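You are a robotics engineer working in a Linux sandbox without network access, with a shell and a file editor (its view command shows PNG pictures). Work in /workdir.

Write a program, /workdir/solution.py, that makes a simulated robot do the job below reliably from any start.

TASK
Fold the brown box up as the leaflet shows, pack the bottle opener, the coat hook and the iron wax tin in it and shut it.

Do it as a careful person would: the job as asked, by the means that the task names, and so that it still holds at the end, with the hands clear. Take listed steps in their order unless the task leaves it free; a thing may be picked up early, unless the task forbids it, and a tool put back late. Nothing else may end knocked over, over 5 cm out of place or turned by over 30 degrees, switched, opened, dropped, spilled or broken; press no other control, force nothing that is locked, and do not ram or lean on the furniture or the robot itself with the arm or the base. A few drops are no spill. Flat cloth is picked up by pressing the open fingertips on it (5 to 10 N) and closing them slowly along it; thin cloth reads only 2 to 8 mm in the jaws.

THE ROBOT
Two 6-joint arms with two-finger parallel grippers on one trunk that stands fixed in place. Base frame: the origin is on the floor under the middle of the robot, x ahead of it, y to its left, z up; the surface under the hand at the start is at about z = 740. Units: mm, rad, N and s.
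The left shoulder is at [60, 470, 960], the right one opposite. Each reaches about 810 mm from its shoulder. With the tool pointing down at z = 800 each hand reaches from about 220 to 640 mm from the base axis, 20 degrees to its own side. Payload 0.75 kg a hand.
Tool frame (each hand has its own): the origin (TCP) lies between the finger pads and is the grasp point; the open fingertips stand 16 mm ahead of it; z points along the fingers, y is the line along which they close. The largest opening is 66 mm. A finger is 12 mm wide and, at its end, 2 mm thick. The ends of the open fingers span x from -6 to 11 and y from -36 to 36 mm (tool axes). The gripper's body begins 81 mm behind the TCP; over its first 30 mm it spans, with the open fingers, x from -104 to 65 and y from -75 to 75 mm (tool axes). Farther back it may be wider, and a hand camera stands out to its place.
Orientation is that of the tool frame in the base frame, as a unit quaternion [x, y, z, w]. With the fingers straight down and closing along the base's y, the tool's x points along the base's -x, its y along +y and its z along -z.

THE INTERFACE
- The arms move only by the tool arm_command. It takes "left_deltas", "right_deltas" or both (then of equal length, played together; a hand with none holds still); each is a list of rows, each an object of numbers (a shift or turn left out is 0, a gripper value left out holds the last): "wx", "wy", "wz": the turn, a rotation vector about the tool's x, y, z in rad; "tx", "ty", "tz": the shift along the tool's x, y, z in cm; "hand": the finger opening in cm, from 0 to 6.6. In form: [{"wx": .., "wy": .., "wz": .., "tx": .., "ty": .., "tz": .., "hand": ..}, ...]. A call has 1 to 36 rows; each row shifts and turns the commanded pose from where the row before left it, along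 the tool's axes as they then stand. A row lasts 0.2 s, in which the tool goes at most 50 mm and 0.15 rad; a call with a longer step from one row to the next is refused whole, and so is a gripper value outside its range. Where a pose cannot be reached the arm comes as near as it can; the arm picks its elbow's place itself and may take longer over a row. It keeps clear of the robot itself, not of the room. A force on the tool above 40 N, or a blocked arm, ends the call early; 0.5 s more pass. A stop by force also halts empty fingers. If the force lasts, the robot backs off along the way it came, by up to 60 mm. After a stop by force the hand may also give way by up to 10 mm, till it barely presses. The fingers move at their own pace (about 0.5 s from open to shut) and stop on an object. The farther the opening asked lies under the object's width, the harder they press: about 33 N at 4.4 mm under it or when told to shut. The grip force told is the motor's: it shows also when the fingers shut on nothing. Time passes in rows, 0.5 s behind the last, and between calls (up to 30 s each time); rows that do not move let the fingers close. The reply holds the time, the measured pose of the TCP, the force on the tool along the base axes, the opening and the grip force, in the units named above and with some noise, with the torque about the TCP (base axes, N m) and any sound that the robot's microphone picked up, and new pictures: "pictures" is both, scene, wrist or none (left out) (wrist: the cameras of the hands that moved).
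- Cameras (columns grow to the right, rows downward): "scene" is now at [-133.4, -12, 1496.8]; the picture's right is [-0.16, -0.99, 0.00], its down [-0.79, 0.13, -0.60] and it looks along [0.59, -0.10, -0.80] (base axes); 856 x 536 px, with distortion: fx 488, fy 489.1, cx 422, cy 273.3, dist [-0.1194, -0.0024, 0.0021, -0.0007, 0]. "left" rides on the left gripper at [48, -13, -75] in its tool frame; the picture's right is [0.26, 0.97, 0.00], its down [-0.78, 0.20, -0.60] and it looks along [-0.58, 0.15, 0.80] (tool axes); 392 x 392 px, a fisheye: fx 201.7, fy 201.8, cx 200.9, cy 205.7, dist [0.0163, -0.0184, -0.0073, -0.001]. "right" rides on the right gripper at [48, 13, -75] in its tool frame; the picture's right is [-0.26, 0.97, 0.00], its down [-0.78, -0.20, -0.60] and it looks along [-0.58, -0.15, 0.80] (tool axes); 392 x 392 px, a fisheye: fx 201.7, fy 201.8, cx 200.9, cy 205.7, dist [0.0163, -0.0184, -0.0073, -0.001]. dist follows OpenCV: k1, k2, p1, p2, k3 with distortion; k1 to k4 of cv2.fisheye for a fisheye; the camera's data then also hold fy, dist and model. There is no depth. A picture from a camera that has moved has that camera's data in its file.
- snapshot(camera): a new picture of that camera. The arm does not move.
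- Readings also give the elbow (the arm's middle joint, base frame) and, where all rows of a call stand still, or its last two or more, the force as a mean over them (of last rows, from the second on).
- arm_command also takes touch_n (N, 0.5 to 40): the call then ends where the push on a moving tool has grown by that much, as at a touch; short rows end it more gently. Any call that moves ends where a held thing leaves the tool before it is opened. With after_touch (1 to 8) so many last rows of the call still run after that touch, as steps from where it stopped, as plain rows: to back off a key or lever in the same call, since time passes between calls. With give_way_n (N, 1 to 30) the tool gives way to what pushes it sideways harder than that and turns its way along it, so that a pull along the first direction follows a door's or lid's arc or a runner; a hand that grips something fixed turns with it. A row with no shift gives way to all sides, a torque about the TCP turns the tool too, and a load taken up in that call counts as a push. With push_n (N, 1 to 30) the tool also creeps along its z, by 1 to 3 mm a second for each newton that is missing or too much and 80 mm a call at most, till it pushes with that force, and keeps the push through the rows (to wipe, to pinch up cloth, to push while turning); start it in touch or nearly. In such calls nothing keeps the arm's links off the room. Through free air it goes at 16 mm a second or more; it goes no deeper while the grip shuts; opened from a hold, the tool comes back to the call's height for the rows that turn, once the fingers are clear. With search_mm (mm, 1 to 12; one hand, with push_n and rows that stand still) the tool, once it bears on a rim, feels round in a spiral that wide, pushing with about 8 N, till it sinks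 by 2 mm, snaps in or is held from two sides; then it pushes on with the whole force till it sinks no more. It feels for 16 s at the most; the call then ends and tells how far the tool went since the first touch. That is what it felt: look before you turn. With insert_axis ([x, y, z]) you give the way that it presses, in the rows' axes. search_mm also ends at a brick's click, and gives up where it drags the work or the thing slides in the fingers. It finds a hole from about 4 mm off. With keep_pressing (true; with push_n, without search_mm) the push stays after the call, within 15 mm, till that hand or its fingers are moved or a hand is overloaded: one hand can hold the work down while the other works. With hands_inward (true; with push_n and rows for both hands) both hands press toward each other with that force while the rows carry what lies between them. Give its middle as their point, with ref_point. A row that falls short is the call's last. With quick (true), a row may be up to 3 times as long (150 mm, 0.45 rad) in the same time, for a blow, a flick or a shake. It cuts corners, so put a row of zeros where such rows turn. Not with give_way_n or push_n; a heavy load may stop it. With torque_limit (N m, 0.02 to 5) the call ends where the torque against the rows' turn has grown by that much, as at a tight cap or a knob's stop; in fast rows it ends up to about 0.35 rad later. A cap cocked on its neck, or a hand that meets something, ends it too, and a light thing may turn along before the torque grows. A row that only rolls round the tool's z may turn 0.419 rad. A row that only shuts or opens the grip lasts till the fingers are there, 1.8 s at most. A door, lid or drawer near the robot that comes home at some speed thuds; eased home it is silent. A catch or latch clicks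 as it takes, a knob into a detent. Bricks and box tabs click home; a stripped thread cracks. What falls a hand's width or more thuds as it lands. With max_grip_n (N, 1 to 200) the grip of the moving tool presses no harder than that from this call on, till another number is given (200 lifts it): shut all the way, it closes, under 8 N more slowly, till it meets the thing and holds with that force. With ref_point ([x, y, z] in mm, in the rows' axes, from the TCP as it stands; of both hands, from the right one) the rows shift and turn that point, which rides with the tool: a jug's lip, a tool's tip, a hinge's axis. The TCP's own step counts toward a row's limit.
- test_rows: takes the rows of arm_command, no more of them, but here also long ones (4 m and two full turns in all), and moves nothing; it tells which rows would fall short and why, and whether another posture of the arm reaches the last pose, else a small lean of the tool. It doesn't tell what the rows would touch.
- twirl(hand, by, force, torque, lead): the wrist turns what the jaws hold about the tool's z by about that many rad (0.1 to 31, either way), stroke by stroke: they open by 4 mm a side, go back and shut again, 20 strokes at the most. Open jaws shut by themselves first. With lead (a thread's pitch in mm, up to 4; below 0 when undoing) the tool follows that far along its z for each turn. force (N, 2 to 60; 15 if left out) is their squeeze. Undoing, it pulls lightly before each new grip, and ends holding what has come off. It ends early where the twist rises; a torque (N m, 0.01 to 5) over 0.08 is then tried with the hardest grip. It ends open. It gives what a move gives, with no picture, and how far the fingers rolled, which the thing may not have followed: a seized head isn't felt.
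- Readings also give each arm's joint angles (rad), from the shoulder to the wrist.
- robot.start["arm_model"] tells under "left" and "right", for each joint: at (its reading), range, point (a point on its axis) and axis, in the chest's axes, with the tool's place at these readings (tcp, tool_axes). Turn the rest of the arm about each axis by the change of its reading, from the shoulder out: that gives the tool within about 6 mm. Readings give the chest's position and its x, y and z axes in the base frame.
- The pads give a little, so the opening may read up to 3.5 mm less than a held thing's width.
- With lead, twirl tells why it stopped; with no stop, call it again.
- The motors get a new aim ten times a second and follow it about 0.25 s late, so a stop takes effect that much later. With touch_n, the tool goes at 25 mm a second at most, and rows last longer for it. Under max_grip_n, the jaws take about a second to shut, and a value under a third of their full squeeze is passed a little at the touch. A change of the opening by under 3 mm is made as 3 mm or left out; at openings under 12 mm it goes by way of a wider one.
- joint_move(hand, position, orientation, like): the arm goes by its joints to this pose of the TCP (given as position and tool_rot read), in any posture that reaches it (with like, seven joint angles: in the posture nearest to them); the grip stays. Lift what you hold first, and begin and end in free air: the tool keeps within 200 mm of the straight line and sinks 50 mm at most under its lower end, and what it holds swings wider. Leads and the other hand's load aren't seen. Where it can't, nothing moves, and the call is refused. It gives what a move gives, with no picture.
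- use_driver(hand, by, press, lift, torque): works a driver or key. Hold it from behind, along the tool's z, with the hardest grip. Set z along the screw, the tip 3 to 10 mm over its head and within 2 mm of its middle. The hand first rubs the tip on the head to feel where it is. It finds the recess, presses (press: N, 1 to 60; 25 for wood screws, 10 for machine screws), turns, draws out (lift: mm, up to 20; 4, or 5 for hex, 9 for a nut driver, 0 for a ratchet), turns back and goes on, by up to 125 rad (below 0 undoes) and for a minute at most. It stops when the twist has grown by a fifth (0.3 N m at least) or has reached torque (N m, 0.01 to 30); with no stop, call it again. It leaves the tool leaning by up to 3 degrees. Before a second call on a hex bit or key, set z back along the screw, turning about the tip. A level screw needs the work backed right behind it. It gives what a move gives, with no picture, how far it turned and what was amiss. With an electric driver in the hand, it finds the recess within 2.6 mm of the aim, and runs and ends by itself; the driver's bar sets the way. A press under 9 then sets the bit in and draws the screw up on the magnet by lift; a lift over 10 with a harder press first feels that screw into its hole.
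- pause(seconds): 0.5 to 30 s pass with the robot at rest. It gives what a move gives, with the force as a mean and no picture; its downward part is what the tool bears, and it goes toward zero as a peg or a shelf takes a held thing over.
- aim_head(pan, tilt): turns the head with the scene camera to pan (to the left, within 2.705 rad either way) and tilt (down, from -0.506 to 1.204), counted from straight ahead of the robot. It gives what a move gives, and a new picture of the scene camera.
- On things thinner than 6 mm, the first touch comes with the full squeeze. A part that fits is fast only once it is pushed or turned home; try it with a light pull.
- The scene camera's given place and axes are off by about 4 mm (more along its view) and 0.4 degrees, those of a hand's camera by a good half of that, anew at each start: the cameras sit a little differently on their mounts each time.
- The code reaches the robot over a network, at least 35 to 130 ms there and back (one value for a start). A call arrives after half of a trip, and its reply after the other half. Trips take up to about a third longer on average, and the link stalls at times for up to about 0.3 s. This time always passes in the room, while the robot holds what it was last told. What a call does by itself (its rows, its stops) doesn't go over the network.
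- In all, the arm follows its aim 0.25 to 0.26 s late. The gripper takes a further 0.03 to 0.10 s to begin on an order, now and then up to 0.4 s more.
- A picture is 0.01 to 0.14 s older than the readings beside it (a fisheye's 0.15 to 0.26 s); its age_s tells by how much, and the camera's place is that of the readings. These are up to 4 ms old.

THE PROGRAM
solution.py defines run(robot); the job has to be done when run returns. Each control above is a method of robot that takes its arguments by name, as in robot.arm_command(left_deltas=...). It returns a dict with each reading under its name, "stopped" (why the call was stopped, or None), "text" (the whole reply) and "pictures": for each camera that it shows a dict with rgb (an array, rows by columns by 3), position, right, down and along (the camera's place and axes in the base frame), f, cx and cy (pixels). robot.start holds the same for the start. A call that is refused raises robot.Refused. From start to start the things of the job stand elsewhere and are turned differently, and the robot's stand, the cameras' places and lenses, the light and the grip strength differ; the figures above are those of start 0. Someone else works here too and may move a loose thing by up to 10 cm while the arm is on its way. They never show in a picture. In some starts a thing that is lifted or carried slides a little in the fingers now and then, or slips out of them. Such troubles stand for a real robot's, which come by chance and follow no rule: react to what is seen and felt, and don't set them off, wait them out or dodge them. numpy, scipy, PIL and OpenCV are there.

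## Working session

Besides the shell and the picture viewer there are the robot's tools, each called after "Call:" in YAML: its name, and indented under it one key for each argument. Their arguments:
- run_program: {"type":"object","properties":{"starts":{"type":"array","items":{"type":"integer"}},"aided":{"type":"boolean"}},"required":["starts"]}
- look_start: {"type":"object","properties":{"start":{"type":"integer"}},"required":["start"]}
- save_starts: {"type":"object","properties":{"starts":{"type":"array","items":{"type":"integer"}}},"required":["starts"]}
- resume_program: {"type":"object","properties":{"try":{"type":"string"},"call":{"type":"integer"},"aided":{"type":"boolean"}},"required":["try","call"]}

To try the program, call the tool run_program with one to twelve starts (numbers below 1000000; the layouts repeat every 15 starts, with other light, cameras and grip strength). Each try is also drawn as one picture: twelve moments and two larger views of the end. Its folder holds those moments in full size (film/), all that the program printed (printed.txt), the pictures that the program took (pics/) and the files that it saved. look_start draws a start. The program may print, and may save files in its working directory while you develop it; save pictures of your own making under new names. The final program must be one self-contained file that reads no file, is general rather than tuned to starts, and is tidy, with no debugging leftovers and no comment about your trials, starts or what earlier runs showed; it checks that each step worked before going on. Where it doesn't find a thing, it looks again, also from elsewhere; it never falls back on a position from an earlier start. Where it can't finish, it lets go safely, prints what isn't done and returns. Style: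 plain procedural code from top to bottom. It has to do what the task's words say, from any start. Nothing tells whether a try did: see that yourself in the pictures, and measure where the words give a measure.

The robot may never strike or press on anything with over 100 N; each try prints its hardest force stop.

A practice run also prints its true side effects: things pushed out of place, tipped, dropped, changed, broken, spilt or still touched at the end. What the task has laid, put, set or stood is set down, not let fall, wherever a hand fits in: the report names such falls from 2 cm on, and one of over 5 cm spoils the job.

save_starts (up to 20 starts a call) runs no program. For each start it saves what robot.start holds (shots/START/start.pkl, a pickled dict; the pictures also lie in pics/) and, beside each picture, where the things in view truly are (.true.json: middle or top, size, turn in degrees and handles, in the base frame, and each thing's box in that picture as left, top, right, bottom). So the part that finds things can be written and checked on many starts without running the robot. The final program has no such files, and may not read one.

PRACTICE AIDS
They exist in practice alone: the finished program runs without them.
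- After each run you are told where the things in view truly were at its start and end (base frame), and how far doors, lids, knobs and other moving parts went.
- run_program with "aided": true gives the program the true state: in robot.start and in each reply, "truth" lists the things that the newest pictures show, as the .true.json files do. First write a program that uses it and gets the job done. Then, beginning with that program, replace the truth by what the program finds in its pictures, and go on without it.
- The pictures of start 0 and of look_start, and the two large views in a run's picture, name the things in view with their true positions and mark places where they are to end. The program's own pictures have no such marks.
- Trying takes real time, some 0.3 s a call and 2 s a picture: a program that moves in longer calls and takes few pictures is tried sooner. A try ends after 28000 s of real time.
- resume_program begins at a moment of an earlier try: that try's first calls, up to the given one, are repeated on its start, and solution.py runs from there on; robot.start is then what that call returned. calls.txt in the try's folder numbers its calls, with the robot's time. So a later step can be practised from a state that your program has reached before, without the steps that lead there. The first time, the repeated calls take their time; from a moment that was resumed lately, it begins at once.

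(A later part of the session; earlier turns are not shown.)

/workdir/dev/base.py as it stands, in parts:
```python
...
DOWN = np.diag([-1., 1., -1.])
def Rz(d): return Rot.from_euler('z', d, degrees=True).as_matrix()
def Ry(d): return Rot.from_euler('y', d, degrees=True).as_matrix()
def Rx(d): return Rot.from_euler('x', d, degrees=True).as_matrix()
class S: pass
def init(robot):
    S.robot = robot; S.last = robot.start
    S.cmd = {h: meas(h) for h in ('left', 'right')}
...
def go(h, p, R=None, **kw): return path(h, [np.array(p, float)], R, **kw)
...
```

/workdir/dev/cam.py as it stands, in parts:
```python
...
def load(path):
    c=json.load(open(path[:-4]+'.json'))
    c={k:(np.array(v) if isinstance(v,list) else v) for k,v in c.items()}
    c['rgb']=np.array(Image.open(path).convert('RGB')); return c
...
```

View /workdir/pics/a.png

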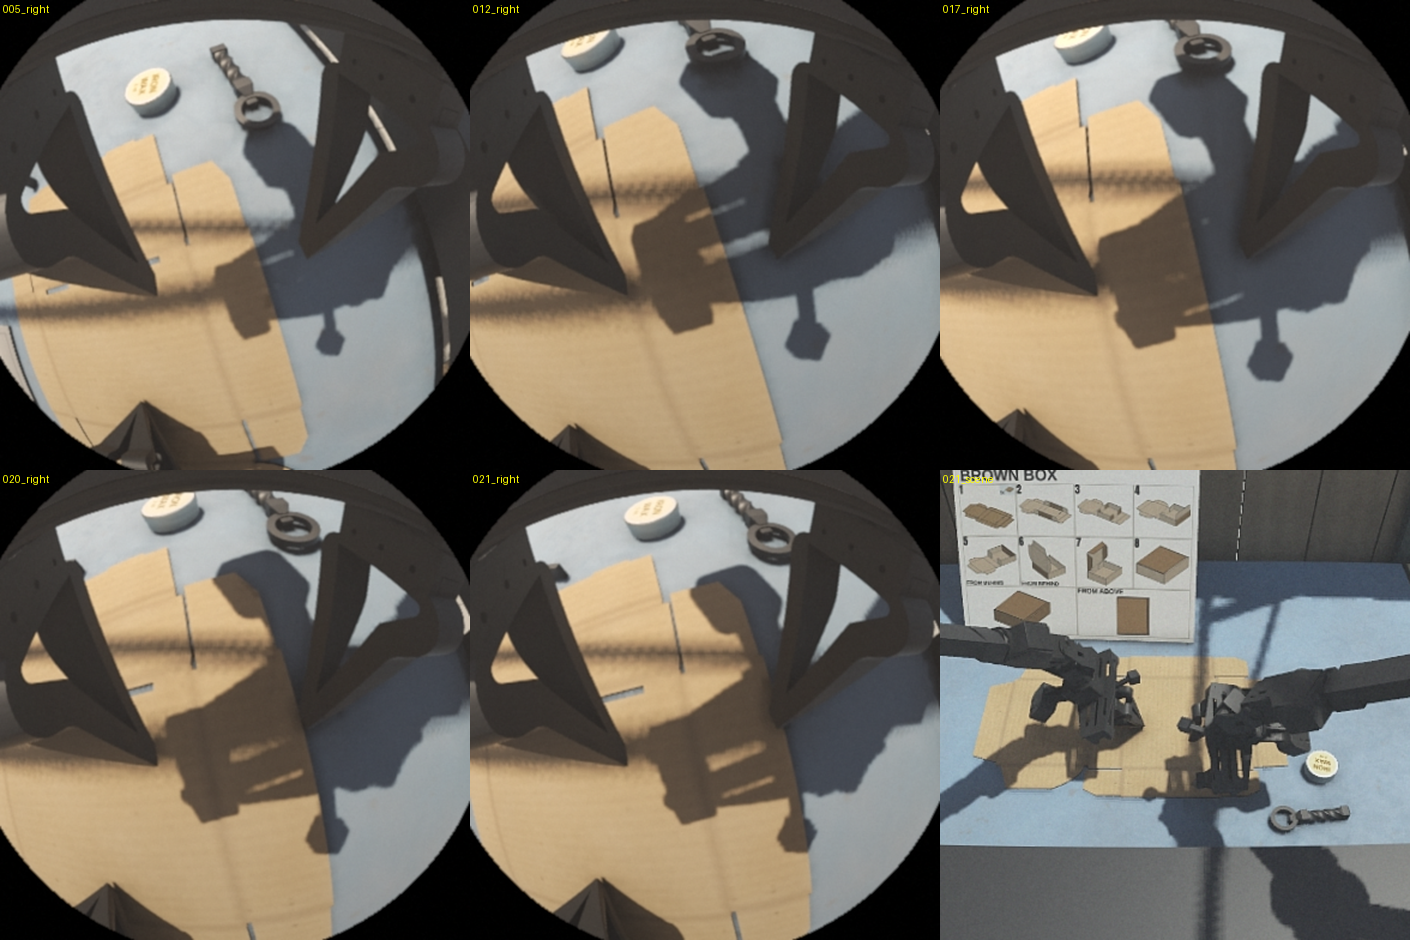

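```bash
cd /workdir; cat > dev/kin.py <<'EOF'
SHOULDER = {'left': np.array([60., 470., 960.]), 'right': np.array([60., -470., 960.])}
EOF
cat dev/base.py > solution.py; cat >> solution.py <<'EOF'
def run(robot):
    init(robot)
    rng = np.random.default_rng(0)
    log = []
    def rec(h, tag):
        r = S.last
        log.append(dict(h=h, tag=tag, cmd=S.cmd[h], t=r['time'], **{k: r[h + '_' + k] for k in ('position', 'tool_rot', 'contact_force', 'ft_torque', 'joint angles')}))
    import io, contextlib
    with contextlib.redirect_stdout(io.StringIO()):
      for h, sg, o in (('right', -1, 'left'), ('left', 1, 'right')):
        go(o, [300, -sg * 400, 1000], DOWN)
        for k in range(14):
            p = np.array([rng.uniform(320, 480), sg * rng.uniform(0, 150), rng.uniform(800, 860)])
            R = Rx(-sg * rng.uniform(20, 45)) @ Ry(rng.uniform(-25, 10)) @ Rz(sg * rng.uniform(-30, 100)) @ DOWN
            go(h, p, R, hand=0); rec(h, 'big')
            for j in range(3):
                p = p + rng.normal(size=3) * 8
                go(h, p, R, step=5); rec(h, 'small')
            if k < 3:
                S.last = robot.pause(seconds=1); rec(h, 'pause')
        R = Rx(-sg * 30) @ Rz(sg * 90) @ DOWN
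        p = np.array([420, sg * 30, 790.])
        go(h, p, R)
        for ax in range(3):
            for d in [2] * 8 + [-2] * 12:
                p[ax] += d
                go(h, p, R); rec(h, 'ax%d' % ax)
        for z in range(754, 724, -3):
            go(h, [420, sg * 30, z], step=5); rec(h, 'press')
            if np.linalg.norm(S.last[h + '_contact_force']) > 25: break
        go(h, [420, sg * 30, 850])
    pickle.dump(log, open('sysid.pkl', 'wb'))
EOF
```

```text
(no output)
```

Call:
run_program:
  starts: [0]
  aided: true

```text
start 0: the program ran to its end; ended at 308 s after 264 calls; force stops 0; side effects: none; picture: runs/006_start0/film.png
truly, at the start (base frame, mm): brown box middle [433.0, 10.0, 741.0], turned -1.0 degrees; bottle opener middle [263.0, -197.0, 748.0], turned 95.0 degrees; brown box inside top [433.0, 11.0, 743.0], turned -1.0 degrees; coat hook middle [492.0, -203.0, 749.0], turned 150.0 degrees; iron wax tin middle [345.0, -226.0, 749.0], turned 75.0 degrees; brown box left side middle [317.0, 11.0, 741.0], turned to 0.0 degrees (shut 90.0, open 0.0); brown box left front ear middle [316.0, -92.0, 741.0], turned to -0.0 degrees (shut 90.0, open 0.0); brown box left back ear middle [318.0, 111.0, 741.0], turned to 0.0 degrees (shut 90.0, open 0.0); brown box front wall middle [432.0, -92.0, 741.0], turned to -0.0 degrees (shut 90.0, open 0.0); brown box back wall middle [434.0, 111.0, 741.0], turned to -0.0 degrees (shut 90.0, open 0.0); brown box wall top middle [431.0, -120.0, 741.0], turned to -0.0 degrees (shut 90.0, open 0.0); brown box inner wall middle [431.0, -147.0, 741.0], turned to -0.0 degrees (shut 90.0, open 0.0); brown box right side middle [549.0, 8.0, 741.0], turned to 0.0 degrees (shut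 90.0, open 0.0); brown box left lid wing middle [329.0, 211.0, 741.0], turned to 0.0 degrees (shut 90.0, open 0.0); brown box right front ear middle [548.0, -94.0, 741.0], turned to -0.0 degrees (shut 90.0, open 0.0); brown box lid middle [435.0, 207.0, 741.0], turned to 0.0 degrees (shut 90.0, open 0.0)
truly, at the end (base frame, mm): brown box middle [436.0, 14.0, 741.0], turned -1.0 degrees; bottle opener middle [263.0, -197.0, 748.0], turned 95.0 degrees; brown box inside top [436.0, 16.0, 743.0], turned -1.0 degrees; coat hook middle [492.0, -203.0, 749.0], turned 150.0 degrees; iron wax tin middle [345.0, -226.0, 749.0], turned 75.0 degrees; brown box back wall middle [437.0, 115.0, 742.0], turned to 0.0 degrees (shut 90.0, open 0.0); brown box left side middle [320.0, 15.0, 742.0], turned to 0.0 degrees (shut 90.0, open 0.0); brown box left back ear middle [321.0, 116.0, 742.0], turned to 0.1 degrees (shut 90.0, open 0.0); brown box front wall middle [435.0, -87.0, 742.0], turned to 0.0 degrees (shut 90.0, open 0.0); brown box lid middle [438.0, 211.0, 742.0], turned to -0.0 degrees (shut 90.0, open 0.0); brown box right side middle [552.0, 13.0, 742.0], turned to 0.1 degrees (shut 90.0, open 0.0); brown box left front ear middle [319.0, -87.0, 742.0], turned to 0.0 degrees (shut 90.0, open 0.0); brown box right back ear middle [553.0, 113.0, 742.0], turned to 0.0 degrees (shut 90.0, open 0.0); brown box left lid wing middle [332.0, 215.0, 742.0], turned to 0.0 degrees (shut 90.0, open 0.0); brown box wall top middle [435.0, -115.0, 742.0], turned to -0.0 degrees (shut 90.0, open 0.0); brown box inner wall middle [435.0, -143.0, 742.0], turned to -0.0 degrees (shut 90.0, open 0.0)
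truly, parts that move: brown box left side turns from 90 (shut) to 0 (open) degrees: 0 at the start, 0 to 0 on the way, 0 at the end; brown box left front ear turns from 90 (shut) to 0 (open) degrees: -0 at the start, -0 to -0 on the way, 0 at the end; brown box left back ear turns from 90 (shut) to 0 (open) degrees: 0 at the start, 0 to 0.1 on the way, 0.1 at the end; brown box front wall turns from 90 (shut) to 0 (open) degrees: -0 at the start, -0 to -0 on the way, 0 at the end; brown box back wall turns from 90 (shut) to 0 (open) degrees: -0 at the start, -0 to -0 on the way, 0 at the end; brown box wall top turns from 90 (shut) to 0 (open) degrees: -0 at the start, -0 to -0 on the way, -0 at the end; brown box inner wall turns from 90 (shut) to 0 (open) degrees: -0 at the start, -0 to -0 on the way, -0 at the end; brown box right side turns from 90 (shut) to 0 (open) degrees: 0 at the start, 0 to 0.1 on the way, 0.1 at the end
```

```bash
cd /workdir; ls runs/006_start0; cat > dev/kin.py <<'EOF'
SHOULDER = {'left': np.array([60., 470., 960.]), 'right': np.array([60., -470., 960.])}
UPPER, FORE, WRIST = np.hypot(300., 59.55), 300., 200.
KINK = np.arctan2(59.55, 300.)
def rot(axis, a):
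    c, s = np.cos(a), np.sin(a)
    i, j = (axis + 1) % 3, (axis + 2) % 3
    R = np.eye(3); R[i, i] = R[j, j] = c; R[j, i] = s; R[i, j] = -s
    return R
TOOL0 = np.array([[0., 0, 1], [0, 1, 0], [-1, 0, 0]])
def fk(h, q):
    """q: six joint angles (right-arm sense). Returns TCP, axes, joint points and joint axes."""
    R = rot(2, q[0]); s = SHOULDER[h]
    axes = [R[:, 2], R[:, 1]]
    R = R @ rot(1, q[1]); e = s + R @ [59.55, 0, 300.]
    axes.append(R[:, 1]); R = R @ rot(1, q[2] - np.pi / 2); w = e + FORE * R[:, 0]
    axes.append(R[:, 0]); R = R @ rot(0, q[3])
    axes.append(R[:, 1]); R = R @ rot(1, q[4])
    axes.append(R[:, 0]); R = R @ rot(0, q[5])
    return w + WRIST * R[:, 0], R @ TOOL0, np.array([s, s, e, w, w, w]), np.array(axes)
def joints(h, r):
    q = np.delete(np.array(r, float), 2)
    return q * [-1, 1, 1, -1, 1, -1] if h == 'left' else q
def jac(h, q, at=None):
    p, R, pts, axes = fk(h, q)
    return np.vstack([np.cross(axes, (p if at is None else at) - pts).T, axes.T])
def ik(h, p, R, q):
    q = np.array(q, float)
    for _ in range(30):
        p1, R1, _, _ = fk(h, q)
        e = np.r_[p - p1, 200 * Rot.from_matrix(R @ R1.T).as_rotvec()]
        if np.abs(e).max() < 1e-3: break
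        J = jac(h, q) * np.array([1, 1, 1, 200, 200, 200])[:, None]
        dq = np.linalg.solve(J.T @ J + 4 * np.eye(6), J.T @ e)
        q += dq * min(1, 0.4 / np.abs(dq).max())
    return q
EOF
cat > dev/sysid.py <<'EOF'
exec(open('dev/base.py').read()); exec(open('dev/kin.py').read())
log=pickle.load(open('runs/006_start0/sysid.pkl','rb'))
E=[]
for l in log:
    q=joints(l['h'],l['joint angles']); p,R,_,_=fk(l['h'],q)
    E.append(np.r_[R.T@(p-l['position']),np.degrees(Rot.from_matrix(R.T@Rot.from_quat(l['tool_rot']).as_matrix()).as_rotvec())])
E=np.array(E); print(E.mean(0),E.std(0)); print(E[0],E[-1])
EOF
python3 dev/sysid.py
```

```text
calls.txt
film
film.png
pics
printed.txt
solution.py
sysid.pkl
[ 0.   0.   0.2  0.  -0.  -0. ] [0.3 0.4 0.3 0.1 0.1 0.1]
[-0.5  0.1  0.6 -0.1  0.1 -0. ] [ 0.8 -0.   0.3  0.  -0.1 -0.1]
```

```bash
cd /workdir; cat >> dev/sysid.py <<'EOF'
np.set_printoptions(precision=2, suppress=True, linewidth=200)
D=[];T=[]
for l in log:
    h=l['h']; q=joints(h,l['joint angles'])
    q=ik(h,np.array(l['position']),Rot.from_quat(l['tool_rot']).as_matrix(),q)
    qc=ik(h,*l['cmd'],q)
    tau=jac(h,q).T@np.r_[np.array(l['contact_force'])/1000,l['ft_torque']]
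    l['q']=q;l['qc']=qc;l['tau']=tau
for h in ('right','left'):
    L=[l for l in log if l['h']==h]
    D=np.array([l['qc']-l['q'] for l in L]);T=np.array([l['tau'] for l in L])
    for j in range(6):
        A=np.c_[D[:,j],np.ones(len(D))]; c=np.linalg.lstsq(A,-T[:,j],rcond=None)[0]
        print(h,j,'K',c,'res',np.std(A@c+T[:,j]).round(3),'tau sd',T[:,j].std().round(3),'dq pct mrad',1000*np.percentile(D[:,j],[2,25,50,75,98]))
L=[l for l in log if l['h']=='right']
for a,b in list(zip(L,L[1:]))[:24]+list(zip(L,L[1:]))[58:82]+list(zip(L,L[1:]))[-10:]:
    print(b['tag'].ljust(6),'dcmd',np.round(1000*(b['qc']-a['qc'])).astype(int),'err',np.round(1000*(b['qc']-b['q']),1),'tau',b['tau'])
EOF
python3 dev/sysid.py
```

```text
[ 0.   0.   0.2  0.  -0.  -0. ] [0.3 0.4 0.3 0.1 0.1 0.1]
[-0.5  0.1  0.6 -0.1  0.1 -0. ] [ 0.8 -0.   0.3  0.  -0.1 -0.1]
right 0 K [37.07 -0.09] res 0.507 tau sd 0.552 dq pct mrad [-5.6  -3.2   0.47  8.09 12.53]
right 1 K [51.81  0.42] res 0.948 tau sd 1.197 dq pct mrad [-29.95 -22.51  -9.84   3.8   19.56]
right 2 K [145.17  -1.08] res 0.584 tau sd 1.412 dq pct mrad [-7.18 -0.03 10.45 16.02 23.1 ]
right 3 K [-4.2   0.06] res 0.157 tau sd 0.161 dq pct mrad [ 4.08 14.   17.98 20.95 35.8 ]
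right 4 K [-45.51  -0.28] res 0.957 tau sd 0.978 dq pct mrad [-15.63  -9.05  -7.1   -4.63   3.1 ]
right 5 K [2.28 0.03] res 0.036 tau sd 0.041 dq pct mrad [-32.76 -16.47 -10.01  -5.46   6.52]
left 0 K [0.33 0.07] res 0.438 tau sd 0.438 dq pct mrad [-132.23   -2.39    5.65   18.08   37.11]
left 1 K [ 1.91 -0.07] res 0.806 tau sd 0.819 dq pct mrad [-193.25   10.11   69.83  105.21  212.55]
left 2 K [-0.26 -0.36] res 1.071 tau sd 1.071 dq pct mrad [-479.32 -312.64 -264.9   -14.24    5.21]
left 3 K [ 0.01 -0.04] res 0.158 tau sd 0.158 dq pct mrad [   0.54   17.99  938.49 1083.94 1738.76]
left 4 K [ 0.2  -0.16] res 0.528 tau sd 0.53 dq pct mrad [-363.87   -3.04  348.93  399.02  620.1 ]
left 5 K [0. 0.] res 0.037 tau sd 0.037 dq pct mrad [-2405.37 -1663.83 -1506.34   -15.58     0.14]
small  dcmd [ -3  53 -81  -7  27   9] err [ 1.5  2.9 -5.6 10.  -2.7  2.3] tau [ 0.47  0.47  2.   -0.12  1.41 -0.02]
small  dcmd [  6 -37  71   8 -34  -9] err [  7.1 -27.4  17.5  15.7 -10.5  -8.7] tau [-0.26  0.21 -1.92  0.11 -1.52 -0.01]
small  dcmd [ 23 -29  94  16 -68  -7] err [  8.7 -24.8  13.9  15.6  -8.   -8.9] tau [-0.42  0.11 -2.01  0.13 -1.49  0.02]
pause  dcmd [0 0 0 0 0 0] err [  8.7 -24.2  13.2  12.7  -8.6  -5.8] tau [-0.17  0.44 -1.65  0.12 -1.29  0.  ]
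big    dcmd [  -13  -469   721   200  -489 -2244] err [ -5.5 -15.1  10.7  22.7  -1.9 -21.1] tau [ 0.45  0.32 -1.47  0.17 -0.58 -0.01]
small  dcmd [-32   4 -19   3  26 -28] err [ -8.3 -10.7  -6.8  22.7   4.7 -23.2] tau [ 0.24  0.71  0.55 -0.01  0.15  0.01]
small  dcmd [-12  29 -20  21  -2 -31] err [ -7.2   8.   -7.6  18.7   1.4 -18.5] tau [ 0.26 -0.14  1.15 -0.03  0.65  0.04]
small  dcmd [  6 -23  31   6  -9  -2] err [ -0.3 -13.    9.4  21.5  -0.7 -20.7] tau [-0.46  0.28 -1.56  0.12 -0.79  0.04]
pause  dcmd [0 0 0 0 0 0] err [ -0.7 -12.1   7.9  21.    1.9 -20. ] tau [-0.16  0.3  -1.13  0.12 -0.54  0.04]
big    dcmd [ -52  323 -394  347  125  332] err [-3.9  8.2 -5.8 20.  -5.7 -2.5] tau [ 1.04 -0.43  1.16 -0.19  0.85 -0.1 ]
small  dcmd [  6 -25  21  -6  -1  11] err [  2.8 -19.1  14.1  16.6  -8.   -9.1] tau [-0.4   0.82 -0.71  0.03 -0.59 -0.04]
small  dcmd [-35 -18 -19 -46  43  27] err [ -2.7 -21.1  -1.8  17.4  -6.1  -9.2] tau [ 0.44  1.8   1.14 -0.22  0.15 -0.05]
small  dcmd [ -3  28 -62 -41  23  46] err [-4.5  5.7 -4.1 12.1 -6.5 -4.4] tau [ 1.34 -0.36  1.26 -0.07  1.02 -0.05]
pause  dcmd [0 0 0 0 0 0] err [-4.1  5.2 -2.9 13.3 -6.6 -7.4] tau [ 1.12  0.22  1.57 -0.16  0.95 -0.04]
big    dcmd [  56  238 -599 -496  541 1614] err [ 7.1 -0.   1.   5.7 -5.2  7. ] tau [ 0.47  1.22  2.58 -0.26  1.76 -0.07]
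small  dcmd [ 12 -37  52   1 -18   5] err [  7.7 -33.9  25.4   7.8 -14.6   6.2] tau [-0.74 -0.22 -2.47  0.11 -2.09 -0.04]
small  dcmd [ 17 -27  38  -1 -17  12] err [  8.7 -31.1  22.1   6.5 -12.7   8. ] tau [-0.62  0.16 -2.17  0.04 -1.95 -0.09]
small  dcmd [-20  -1  21   7 -11 -29] err [ -4.8 -30.6  24.3  10.3 -12.2  -7.5] tau [-0.3  -0.2  -2.21  0.16 -1.77 -0.02]
big    dcmd [ 160 -218  660  379 -838 -550] err [  8.  -23.   20.4  53.8 -17.2 -45.6] tau [-0.26  0.46 -1.34  0.08 -0.66  0.01]
small  dcmd [  -7   28  -77 -114   41  113] err [  0.9   5.   -3.3  31.   -7.  -22.9] tau [ 0.27  0.05  1.59 -0.09  0.69 -0.01]
small  dcmd [ 32 -39  50 -25 -23  49] err [  8.3 -21.5  11.2  32.6  -5.6 -24.2] tau [-0.17  0.96 -0.9   0.02 -0.48 -0.02]
small  dcmd [-22 -28 -11 -46  42  33] err [ -1.7 -23.1   1.3  26.4  -7.3 -17.5] tau [ 0.47  1.65  0.68 -0.04  0.17 -0.04]
big    dcmd [ -416    40   -38   394   355 -1001] err [  2.5   6.5  -5.9   4.7  -0.7 -14.4] tau [ 0.17  0.39  1.63 -0.23  0.68  0.11]
small  dcmd [ -1   4  31  39 -18 -50] err [  1.5   5.7  13.2  13.4  -2.2 -15.8] tau [ 0.21 -0.95 -0.8   0.21  0.01  0.02]
ax0    dcmd [ 149  119   -6  160 -168 1632] err [ 5.7  3.5  8.7 17.5 -6.1 -6.3] tau [-0.03 -0.13  0.76 -0.16  0.45 -0.05]
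ax0    dcmd [-3  4 -8 -2  5  1] err [ 2.6  3.8 -1.1 14.5 -4.6 -5. ] tau [ 0.03  0.33  1.82 -0.25  1.02 -0.02]
ax0    dcmd [-3  4 -8 -2  5  1] err [-0.3  4.3 -2.6 16.2 -4.6 -7.4] tau [ 0.35  0.37  1.86 -0.21  1.08  0.01]
ax0    dcmd [-3  4 -8 -2  5  1] err [-3.3  3.2  1.1 17.7 -6.8 -6.5] tau [ 0.92  0.23  1.89 -0.11  1.21 -0.03]
ax0    dcmd [-3  4 -9 -2  5  1] err [-3.7  5.4 -2.8 17.  -4.5 -8.4] tau [ 0.44  0.32  1.8  -0.16  1.11  0.01]
ax0    dcmd [-3  4 -9 -2  5  1] err [-4.1  2.4 -0.  16.5 -4.8 -5.5] tau [ 1.27  0.15  1.95 -0.07  1.36 -0.05]
ax0    dcmd [-3  4 -9 -2  5  1] err [-3.5  3.3 -1.6 15.8 -4.6 -4.2] tau [ 0.47  0.08  1.67 -0.16  1.11 -0.04]
ax0    dcmd [-3  4 -9 -2  5  1] err [-5.5  2.   1.9 18.8 -7.3 -9.2] tau [ 0.75  0.49  2.02 -0.19  1.24 -0.03]
ax0    dcmd [ 3 -4  9  2 -5 -1] err [ -1.   -2.7  10.6  16.4 -11.8  -5.1] tau [-0.15 -0.09  0.8  -0.17  0.55 -0.05]
ax0    dcmd [ 3 -4  9  2 -5 -1] err [ 0.8 -6.4 17.8 20.6 -9.9 -7.9] tau [-0.54 -0.68 -1.17  0.02 -0.58 -0.06]
ax0    dcmd [ 3 -4  9  2 -5 -1] err [  5.1 -11.6  16.7  18.  -11.8  -5.4] tau [ 0.16 -0.38 -1.33  0.2  -0.68 -0.  ]
ax0    dcmd [ 3 -4  9  2 -5 -1] err [  6.3 -15.4  18.1  20.9  -9.8 -11.3] tau [-0.63 -0.62 -1.64  0.1  -0.91 -0.03]
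ax0    dcmd [ 3 -4  8  2 -5 -1] err [  9.1 -18.9  14.6  19.6  -7.9 -10.2] tau [-0.7  -0.14 -1.47  0.08 -0.95 -0.01]
ax0    dcmd [ 3 -4  8  2 -5 -1] err [  9.4 -22.5  15.9  20.2  -7.7 -11.3] tau [-0.5   0.63 -1.48  0.05 -1.17 -0.03]
ax0    dcmd [ 3 -4  8  2 -5 -1] err [  9.8 -26.2  18.8  19.6 -11.5 -11.4] tau [-0.34 -0.19 -2.03  0.19 -1.23 -0.05]
ax0    dcmd [ 3 -4  8  2 -5 -1] err [  9.1 -24.6  15.   21.4  -7.8 -14.9] tau [-1.28  0.59 -1.61 -0.02 -1.35  0.01]
ax0    dcmd [ 3 -4  8  2 -5 -1] err [  9.5 -25.8  18.8  20.1 -11.6 -12.3] tau [-1.05  0.3  -1.75  0.01 -1.29 -0.02]
ax0    dcmd [ 3 -4  8  2 -5 -1] err [  9.8 -25.   16.3  22.1  -8.9 -15.4] tau [-0.75  0.87 -1.32  0.02 -1.14  0.01]
ax0    dcmd [ 3 -4  8  2 -5 -1] err [  9.1 -24.   17.1  18.7  -9.3 -12.8] tau [-0.92  0.7  -1.34 -0.04 -1.14 -0.03]
ax0    dcmd [ 3 -4  8  2 -5 -1] err [  9.  -22.5  13.7  18.2  -7.5 -13.2] tau [-0.98  0.32 -1.68  0.03 -1.22  0.01]
ax1    dcmd [ 3  4 -8 -3  2  7] err [  9.5 -17.9   4.7  14.9  -4.2  -8.5] tau [-0.53  0.56 -0.43 -0.02 -0.46  0.03]
ax1    dcmd [ 3  4 -8 -3  2  7] err [ 10.6 -15.1  -0.5  13.1  -5.5  -1.7] tau [-0.18  1.14  0.97 -0.24  0.22 -0.03]
ax1    dcmd [ 3  4 -8 -3  2  7] err [  8.2 -11.3  -2.6  16.5  -3.7  -4.9] tau [ 0.35  1.23  1.42 -0.2   0.54 -0.06]
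ax1    dcmd [ 3  4 -8 -3  2  7] err [10.5 -6.7 -4.1 16.3 -5.2 -4.8] tau [-0.04  0.82  1.49 -0.27  0.64 -0.04]
press  dcmd [  1  89 -64  20 -20 -25] err [  0.8   4.8  -0.3  21.  -10.3 -15.8] tau [ 0.4  -0.22  1.31 -0.13  0.94  0.01]
press  dcmd [ 0  6 -1  5 -5 -6] err [  0.7   4.6  -0.   19.7  -8.6 -14.5] tau [1.26 0.16 1.29 0.04 0.97 0.02]
press  dcmd [ 0  7 -1  5 -4 -6] err [  0.1   4.3  -0.4  24.3  -7.7 -21.3] tau [ 0.38 -0.01  1.49 -0.14  1.    0.02]
press  dcmd [ 0  7 -1  5 -4 -6] err [  0.9   5.4   0.1  20.8  -9.2 -15.8] tau [ 0.76  0.04  1.37 -0.03  0.94  0.07]
press  dcmd [ 0  7 -1  5 -4 -6] err [  0.5   9.4   0.3  20.9  -8.5 -18.4] tau [ 0.47 -1.61  0.93  0.    1.11  0.03]
press  dcmd [ 0  7 -1  5 -4 -6] err [  1.4  12.4   5.3  17.9 -14.  -16.8] tau [ 0.87 -2.92  0.41  0.14  1.26 -0.01]
press  dcmd [ 0  7 -1  5 -4 -6] err [  1.2  17.5   3.8  16.2 -11.8 -15.8] tau [ 0.27 -3.06  0.4   0.14  1.23  0.06]
press  dcmd [ 0  7 -1  5 -4 -6] err [  1.1  22.1   6.3  20.6 -15.1 -23.1] tau [ 0.05 -4.75 -0.2   0.2   1.24  0.06]
press  dcmd [ 0  7 -1  5 -4 -6] err [  1.6  25.9   7.3  16.1 -15.4 -18.9] tau [ 0.08 -5.99 -0.59  0.29  1.37  0.07]
press  dcmd [ 0  7 -2  5 -4 -6] err [  2.1  30.9   7.5  12.3 -15.3 -17.9] tau [-0.03 -6.81 -0.87  0.28  1.43  0.02]
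```

```bash
cd /workdir; cat dev/base.py dev/kin.py > solution.py; cat >> solution.py <<'EOF'
def run(robot):
    init(robot)
    rng = np.random.default_rng(1)
    log = []
    def rec(h, tag):
        r = S.last
        log.append(dict(h=h, tag=tag, cmd=S.cmd[h], t=r['time'], text=r['text'], **{k: r[h + '_' + k] for k in ('position', 'tool_rot', 'contact_force', 'ft_torque', 'joint angles')}))
    def jm(h, p, R):
        S.last = robot.joint_move(hand=h, position=list(map(float, p)), orientation=list(map(float, Rot.from_matrix(R).as_quat())))
        S.cmd[h] = (np.array(p, float), R)
    import io, contextlib
    jm('left', [330, 400, 1000], DOWN); print(S.last['text'][-400:])
    jm('right', [330, -400, 1000], DOWN)
    print(robot.test_rows(left_deltas=[dict(tx=-50.), dict(tx=50.)]))
    with contextlib.redirect_stdout(io.StringIO()):
      for h, sg, o in (('right', -1, 'left'), ('left', 1, 'right')):
        go(o, [300, -sg * 400, 1000], DOWN)
        k = 0
        while k < 10:
            p = np.array([rng.uniform(320, 480), sg * rng.uniform(0, 150), rng.uniform(800, 860)])
            R = Rx(-sg * rng.uniform(20, 45)) @ Ry(rng.uniform(-25, 10)) @ Rz(sg * rng.uniform(-30, 70)) @ DOWN
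            if np.linalg.norm(p - 216 * R[:, 2] - SHOULDER[h]) > 560: continue
            k += 1
            go(h, p, R, hand=0); rec(h, 'big')
            for j in range(3):
                q = joints(h, S.last[h + '_joint angles'])
                q = ik(h, *S.cmd[h], q) + rng.choice([-1, 1], 6) * [0.03, 0.04, 0.04, 0.1, 0.06, 0.1]
                p, R = fk(h, q)[:2]
                if p[2] < 785: continue
                go(h, p, R, step=10, tip=(0, 0, 0)); rec(h, 'small')
        R = Rx(-sg * 25) @ Rz(sg * 45) @ DOWN
        p = np.array([470, -330., 800]) if h == 'right' else np.array([240, 100., 800])
        go(h, p + [0, 0, 50], R); go(h, p, R)
        for z in range(760, 724, -3):
            p[2] = z
            go(h, p, step=5); rec(h, 'press')
            if S.last[h + '_contact_force'][2] > 16: break
        for ax in range(2):
            for d in [2] * 2 + [-2] * 4 + [2] * 2:
                p[ax] += d
                go(h, p, R); rec(h, 'ax%d' % ax)
        for k in range(8):
            p[2] += 3
            go(h, p, R); rec(h, 'up')
        go(h, p + [0, 0, 150])
    pickle.dump(log, open('sysid.pkl', 'wb'))
EOF
```

```text
(no output)
```

Call:
run_program:
  starts: [0]
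  aided: true

```text
start 0: the program ran to its end; ended at 192 s after 152 calls; force stops 1, the hardest at 47 N; side effects: none; picture: runs/007_start0/film.png
truly, at the start (base frame, mm): brown box middle [433.0, 10.0, 741.0], turned -1.0 degrees; bottle opener middle [263.0, -197.0, 748.0], turned 95.0 degrees; brown box inside top [433.0, 11.0, 743.0], turned -1.0 degrees; coat hook middle [492.0, -203.0, 749.0], turned 150.0 degrees; iron wax tin middle [345.0, -226.0, 749.0], turned 75.0 degrees; brown box left side middle [317.0, 11.0, 741.0], turned to 0.0 degrees (shut 90.0, open 0.0); brown box left front ear middle [316.0, -92.0, 741.0], turned to -0.0 degrees (shut 90.0, open 0.0); brown box left back ear middle [318.0, 111.0, 741.0], turned to 0.0 degrees (shut 90.0, open 0.0); brown box front wall middle [432.0, -92.0, 741.0], turned to -0.0 degrees (shut 90.0, open 0.0); brown box back wall middle [434.0, 111.0, 741.0], turned to -0.0 degrees (shut 90.0, open 0.0); brown box wall top middle [431.0, -120.0, 741.0], turned to -0.0 degrees (shut 90.0, open 0.0); brown box inner wall middle [431.0, -147.0, 741.0], turned to -0.0 degrees (shut 90.0, open 0.0); brown box right side middle [549.0, 8.0, 741.0], turned to 0.0 degrees (shut 90.0, open 0.0); brown box left lid wing middle [329.0, 211.0, 741.0], turned to 0.0 degrees (shut 90.0, open 0.0); brown box right front ear middle [548.0, -94.0, 741.0], turned to -0.0 degrees (shut 90.0, open 0.0); brown box lid middle [435.0, 207.0, 741.0], turned to 0.0 degrees (shut 90.0, open 0.0)
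truly, at the end (base frame, mm): brown box middle [433.0, 10.0, 741.0], turned -1.0 degrees; bottle opener middle [263.0, -197.0, 748.0], turned 95.0 degrees; brown box inside top [433.0, 12.0, 743.0], turned -1.0 degrees; coat hook middle [492.0, -203.0, 749.0], turned 150.0 degrees; iron wax tin middle [345.0, -226.0, 749.0], turned 75.0 degrees; brown box left back ear middle [318.0, 112.0, 742.0], turned to 0.0 degrees (shut 90.0, open 0.0); brown box left side middle [317.0, 12.0, 742.0], turned to 0.0 degrees (shut 90.0, open 0.0); brown box left lid wing middle [330.0, 212.0, 742.0], turned to 0.0 degrees (shut 90.0, open 0.0); brown box back wall middle [434.0, 111.0, 741.0], turned to 0.0 degrees (shut 90.0, open 0.0); brown box left front ear middle [316.0, -91.0, 742.0], turned to -0.0 degrees (shut 90.0, open 0.0); brown box lid middle [435.0, 207.0, 741.0], turned to -0.0 degrees (shut 90.0, open 0.0); brown box lid flap middle [437.0, 299.0, 741.0], turned to -0.0 degrees (shut 90.0, open 0.0); brown box front wall middle [432.0, -91.0, 741.0], turned to -0.0 degrees (shut 90.0, open 0.0); brown box wall top middle [431.0, -119.0, 741.0], turned to -0.0 degrees (shut 90.0, open 0.0); brown box right back ear middle [550.0, 109.0, 742.0], turned to 0.0 degrees (shut 90.0, open 0.0); brown box right lid wing middle [541.0, 209.0, 741.0], turned to -0.0 degrees (shut 90.0, open 0.0)
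truly, parts that move: brown box left side turns from 90 (shut) to 0 (open) degrees: 0 at the start, 0 to 0 on the way, 0 at the end; brown box left front ear turns from 90 (shut) to 0 (open) degrees: -0 at the start, -0 to -0 on the way, -0 at the end; brown box left back ear turns from 90 (shut) to 0 (open) degrees: 0 at the start, 0 to 0 on the way, 0 at the end; brown box front wall turns from 90 (shut) to 0 (open) degrees: -0 at the start, -0 to -0 on the way, -0 at the end; brown box back wall turns from 90 (shut) to 0 (open) degrees: -0 at the start, -0 to -0 on the way, 0 at the end; brown box wall top turns from 90 (shut) to 0 (open) degrees: -0 at the start, -0 to -0 on the way, -0 at the end; brown box inner wall turns from 90 (shut) to 0 (open) degrees: -0 at the start, -0 to -0 on the way, -0 at the end; brown box right side turns from 90 (shut) to 0 (open) degrees: 0 at the start, 0 to 0 on the way, 0 at the end
': -1.0}, {'name': 'coat hook', 'centre': [492.0, -203.0, 749.0], 'size': [107.0, 50.0, 18.0], 'yaw': 150.0, 'tilt': 0, 'foot_top_z': [740.0, 758.0]}, {'name': 'iron wax tin', 'centre': [345.0, -226.0, 749.0], 'size': [49.0, 49.0, 19.0], 'yaw': 75.0, 'tilt': 0, 'foot_top_z': [740.0, 759.0]}, {'name': 'brown box lid flap', 'centre': [435.0, 298.0, 741.0], 'handles': [[436.0, 311.0, 741.0]], 'moves': 'turns', 'axis': [1.0, -0.01, 0.0], 'pivot': [435.0, 278.0, 741.0], 'now': 0.0, 'shut_open': [90.0, 0.0]}, {'name': 'brown box left lid wing', 'centre': [329.0, 211.0, 741.0], 'handles': [[315.0, 222.0, 741.0]], 'moves': 'turns', 'axis': [0.01, 1.0, 0.0], 'pivot': [348.0, 208.0, 741.0], 'now': 0.0, 'shut_open': [90.0, 0.0]}, {'name': 'brown box lid', 'centre': [435.0, 207.0, 741.0], 'moves': 'turns', 'axis': [1.0, -0.01, 0.0], 'pivot': [434.0, 135.0, 741.0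], 'now': 0.0, 'shut_open': [90.0, 0.0]}, {'name': 'brown box inner wall', 'centre': [431.0, -147.0, 741.0], 'handles': [[431.0, -163.0, 741.0]], 'moves': 'turns', 'axis': [-1.0, 0.01, 0.0], 'pivot': [431.0, -123.0, 741.0], 'now': -0.0, 'shut_open': [90.0, 0.0]}, {'name': 'brown box right lid wing', 'centre': [540.0, 209.0, 741.0], 'handles': [[555.0, 220.0, 741.0]], 'moves': 'turns', 'axis': [-0.01, -1.0, 0.0], 'pivot': [522.0, 206.0, 741.0], 'now': 0.0, 'shut_open': [90.0, 0.0]}, {'name': 'brown box left back ear', 'centre': [318.0, 111.0, 741.0], 'handles': [[328.0, 132.0, 741.0]], 'moves': 'turns', 'axis': [1.0, -0.01, 0.0], 'pivot': [317.0, 84.0, 741.0], 'now': 0.0, 'shut_open': [90.0, 0.0]}, {'name': 'brown box wall top', 'centre': [431.0, -120.0, 741.0], 'moves': 'turns', 'axis': [-1.0, 0.01, 0.0], 'pivot': [431.0, -116.0, 741.0], 'now': -0.0, 'shut_open': [90.0, 0.0]}, {'name': 'brown box back wall', 'centre': [434.0, 111.0, 741.0], 'moves': 'turns', 'axis': [1.0, -0.01, 0.0], 'pivot': [433.0, 86.0, 741.0], 'now': -0.0, 'shut_open': [90.0, 0.0]}, {'name': 'brown box left front ear', 'centre': [316.0, -92.0, 741.0], 'handles': [[325.0, -115.0, 741.0]], 'moves': 'turns', 'axis': [-1.0, 0.01, 0.0], 'pivot': [315.0, -63.0, 741.0], 'now': -0.0, 'shut_open': [90.0, 0.0]}, {'name': 'brown box front wall', 'centre': [432.0, -92.0, 741.0], 'moves': 'turns', 'axis': [-1.0, 0.01, 0.0], 'pivot': [432.0, -67.0, 741.0], 'now': -0.0, 'shut_open': [90.0, 0.0]}, {'name': 'scrap tray', 'centre': [377.0, -730.0, 752.0], 'size': [130.0, 100.0, 24.0], 'yaw': -90.0, 'tilt': 0, 'foot_top_z': [740.0, 764.0]}], 'pictures': {}}
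```

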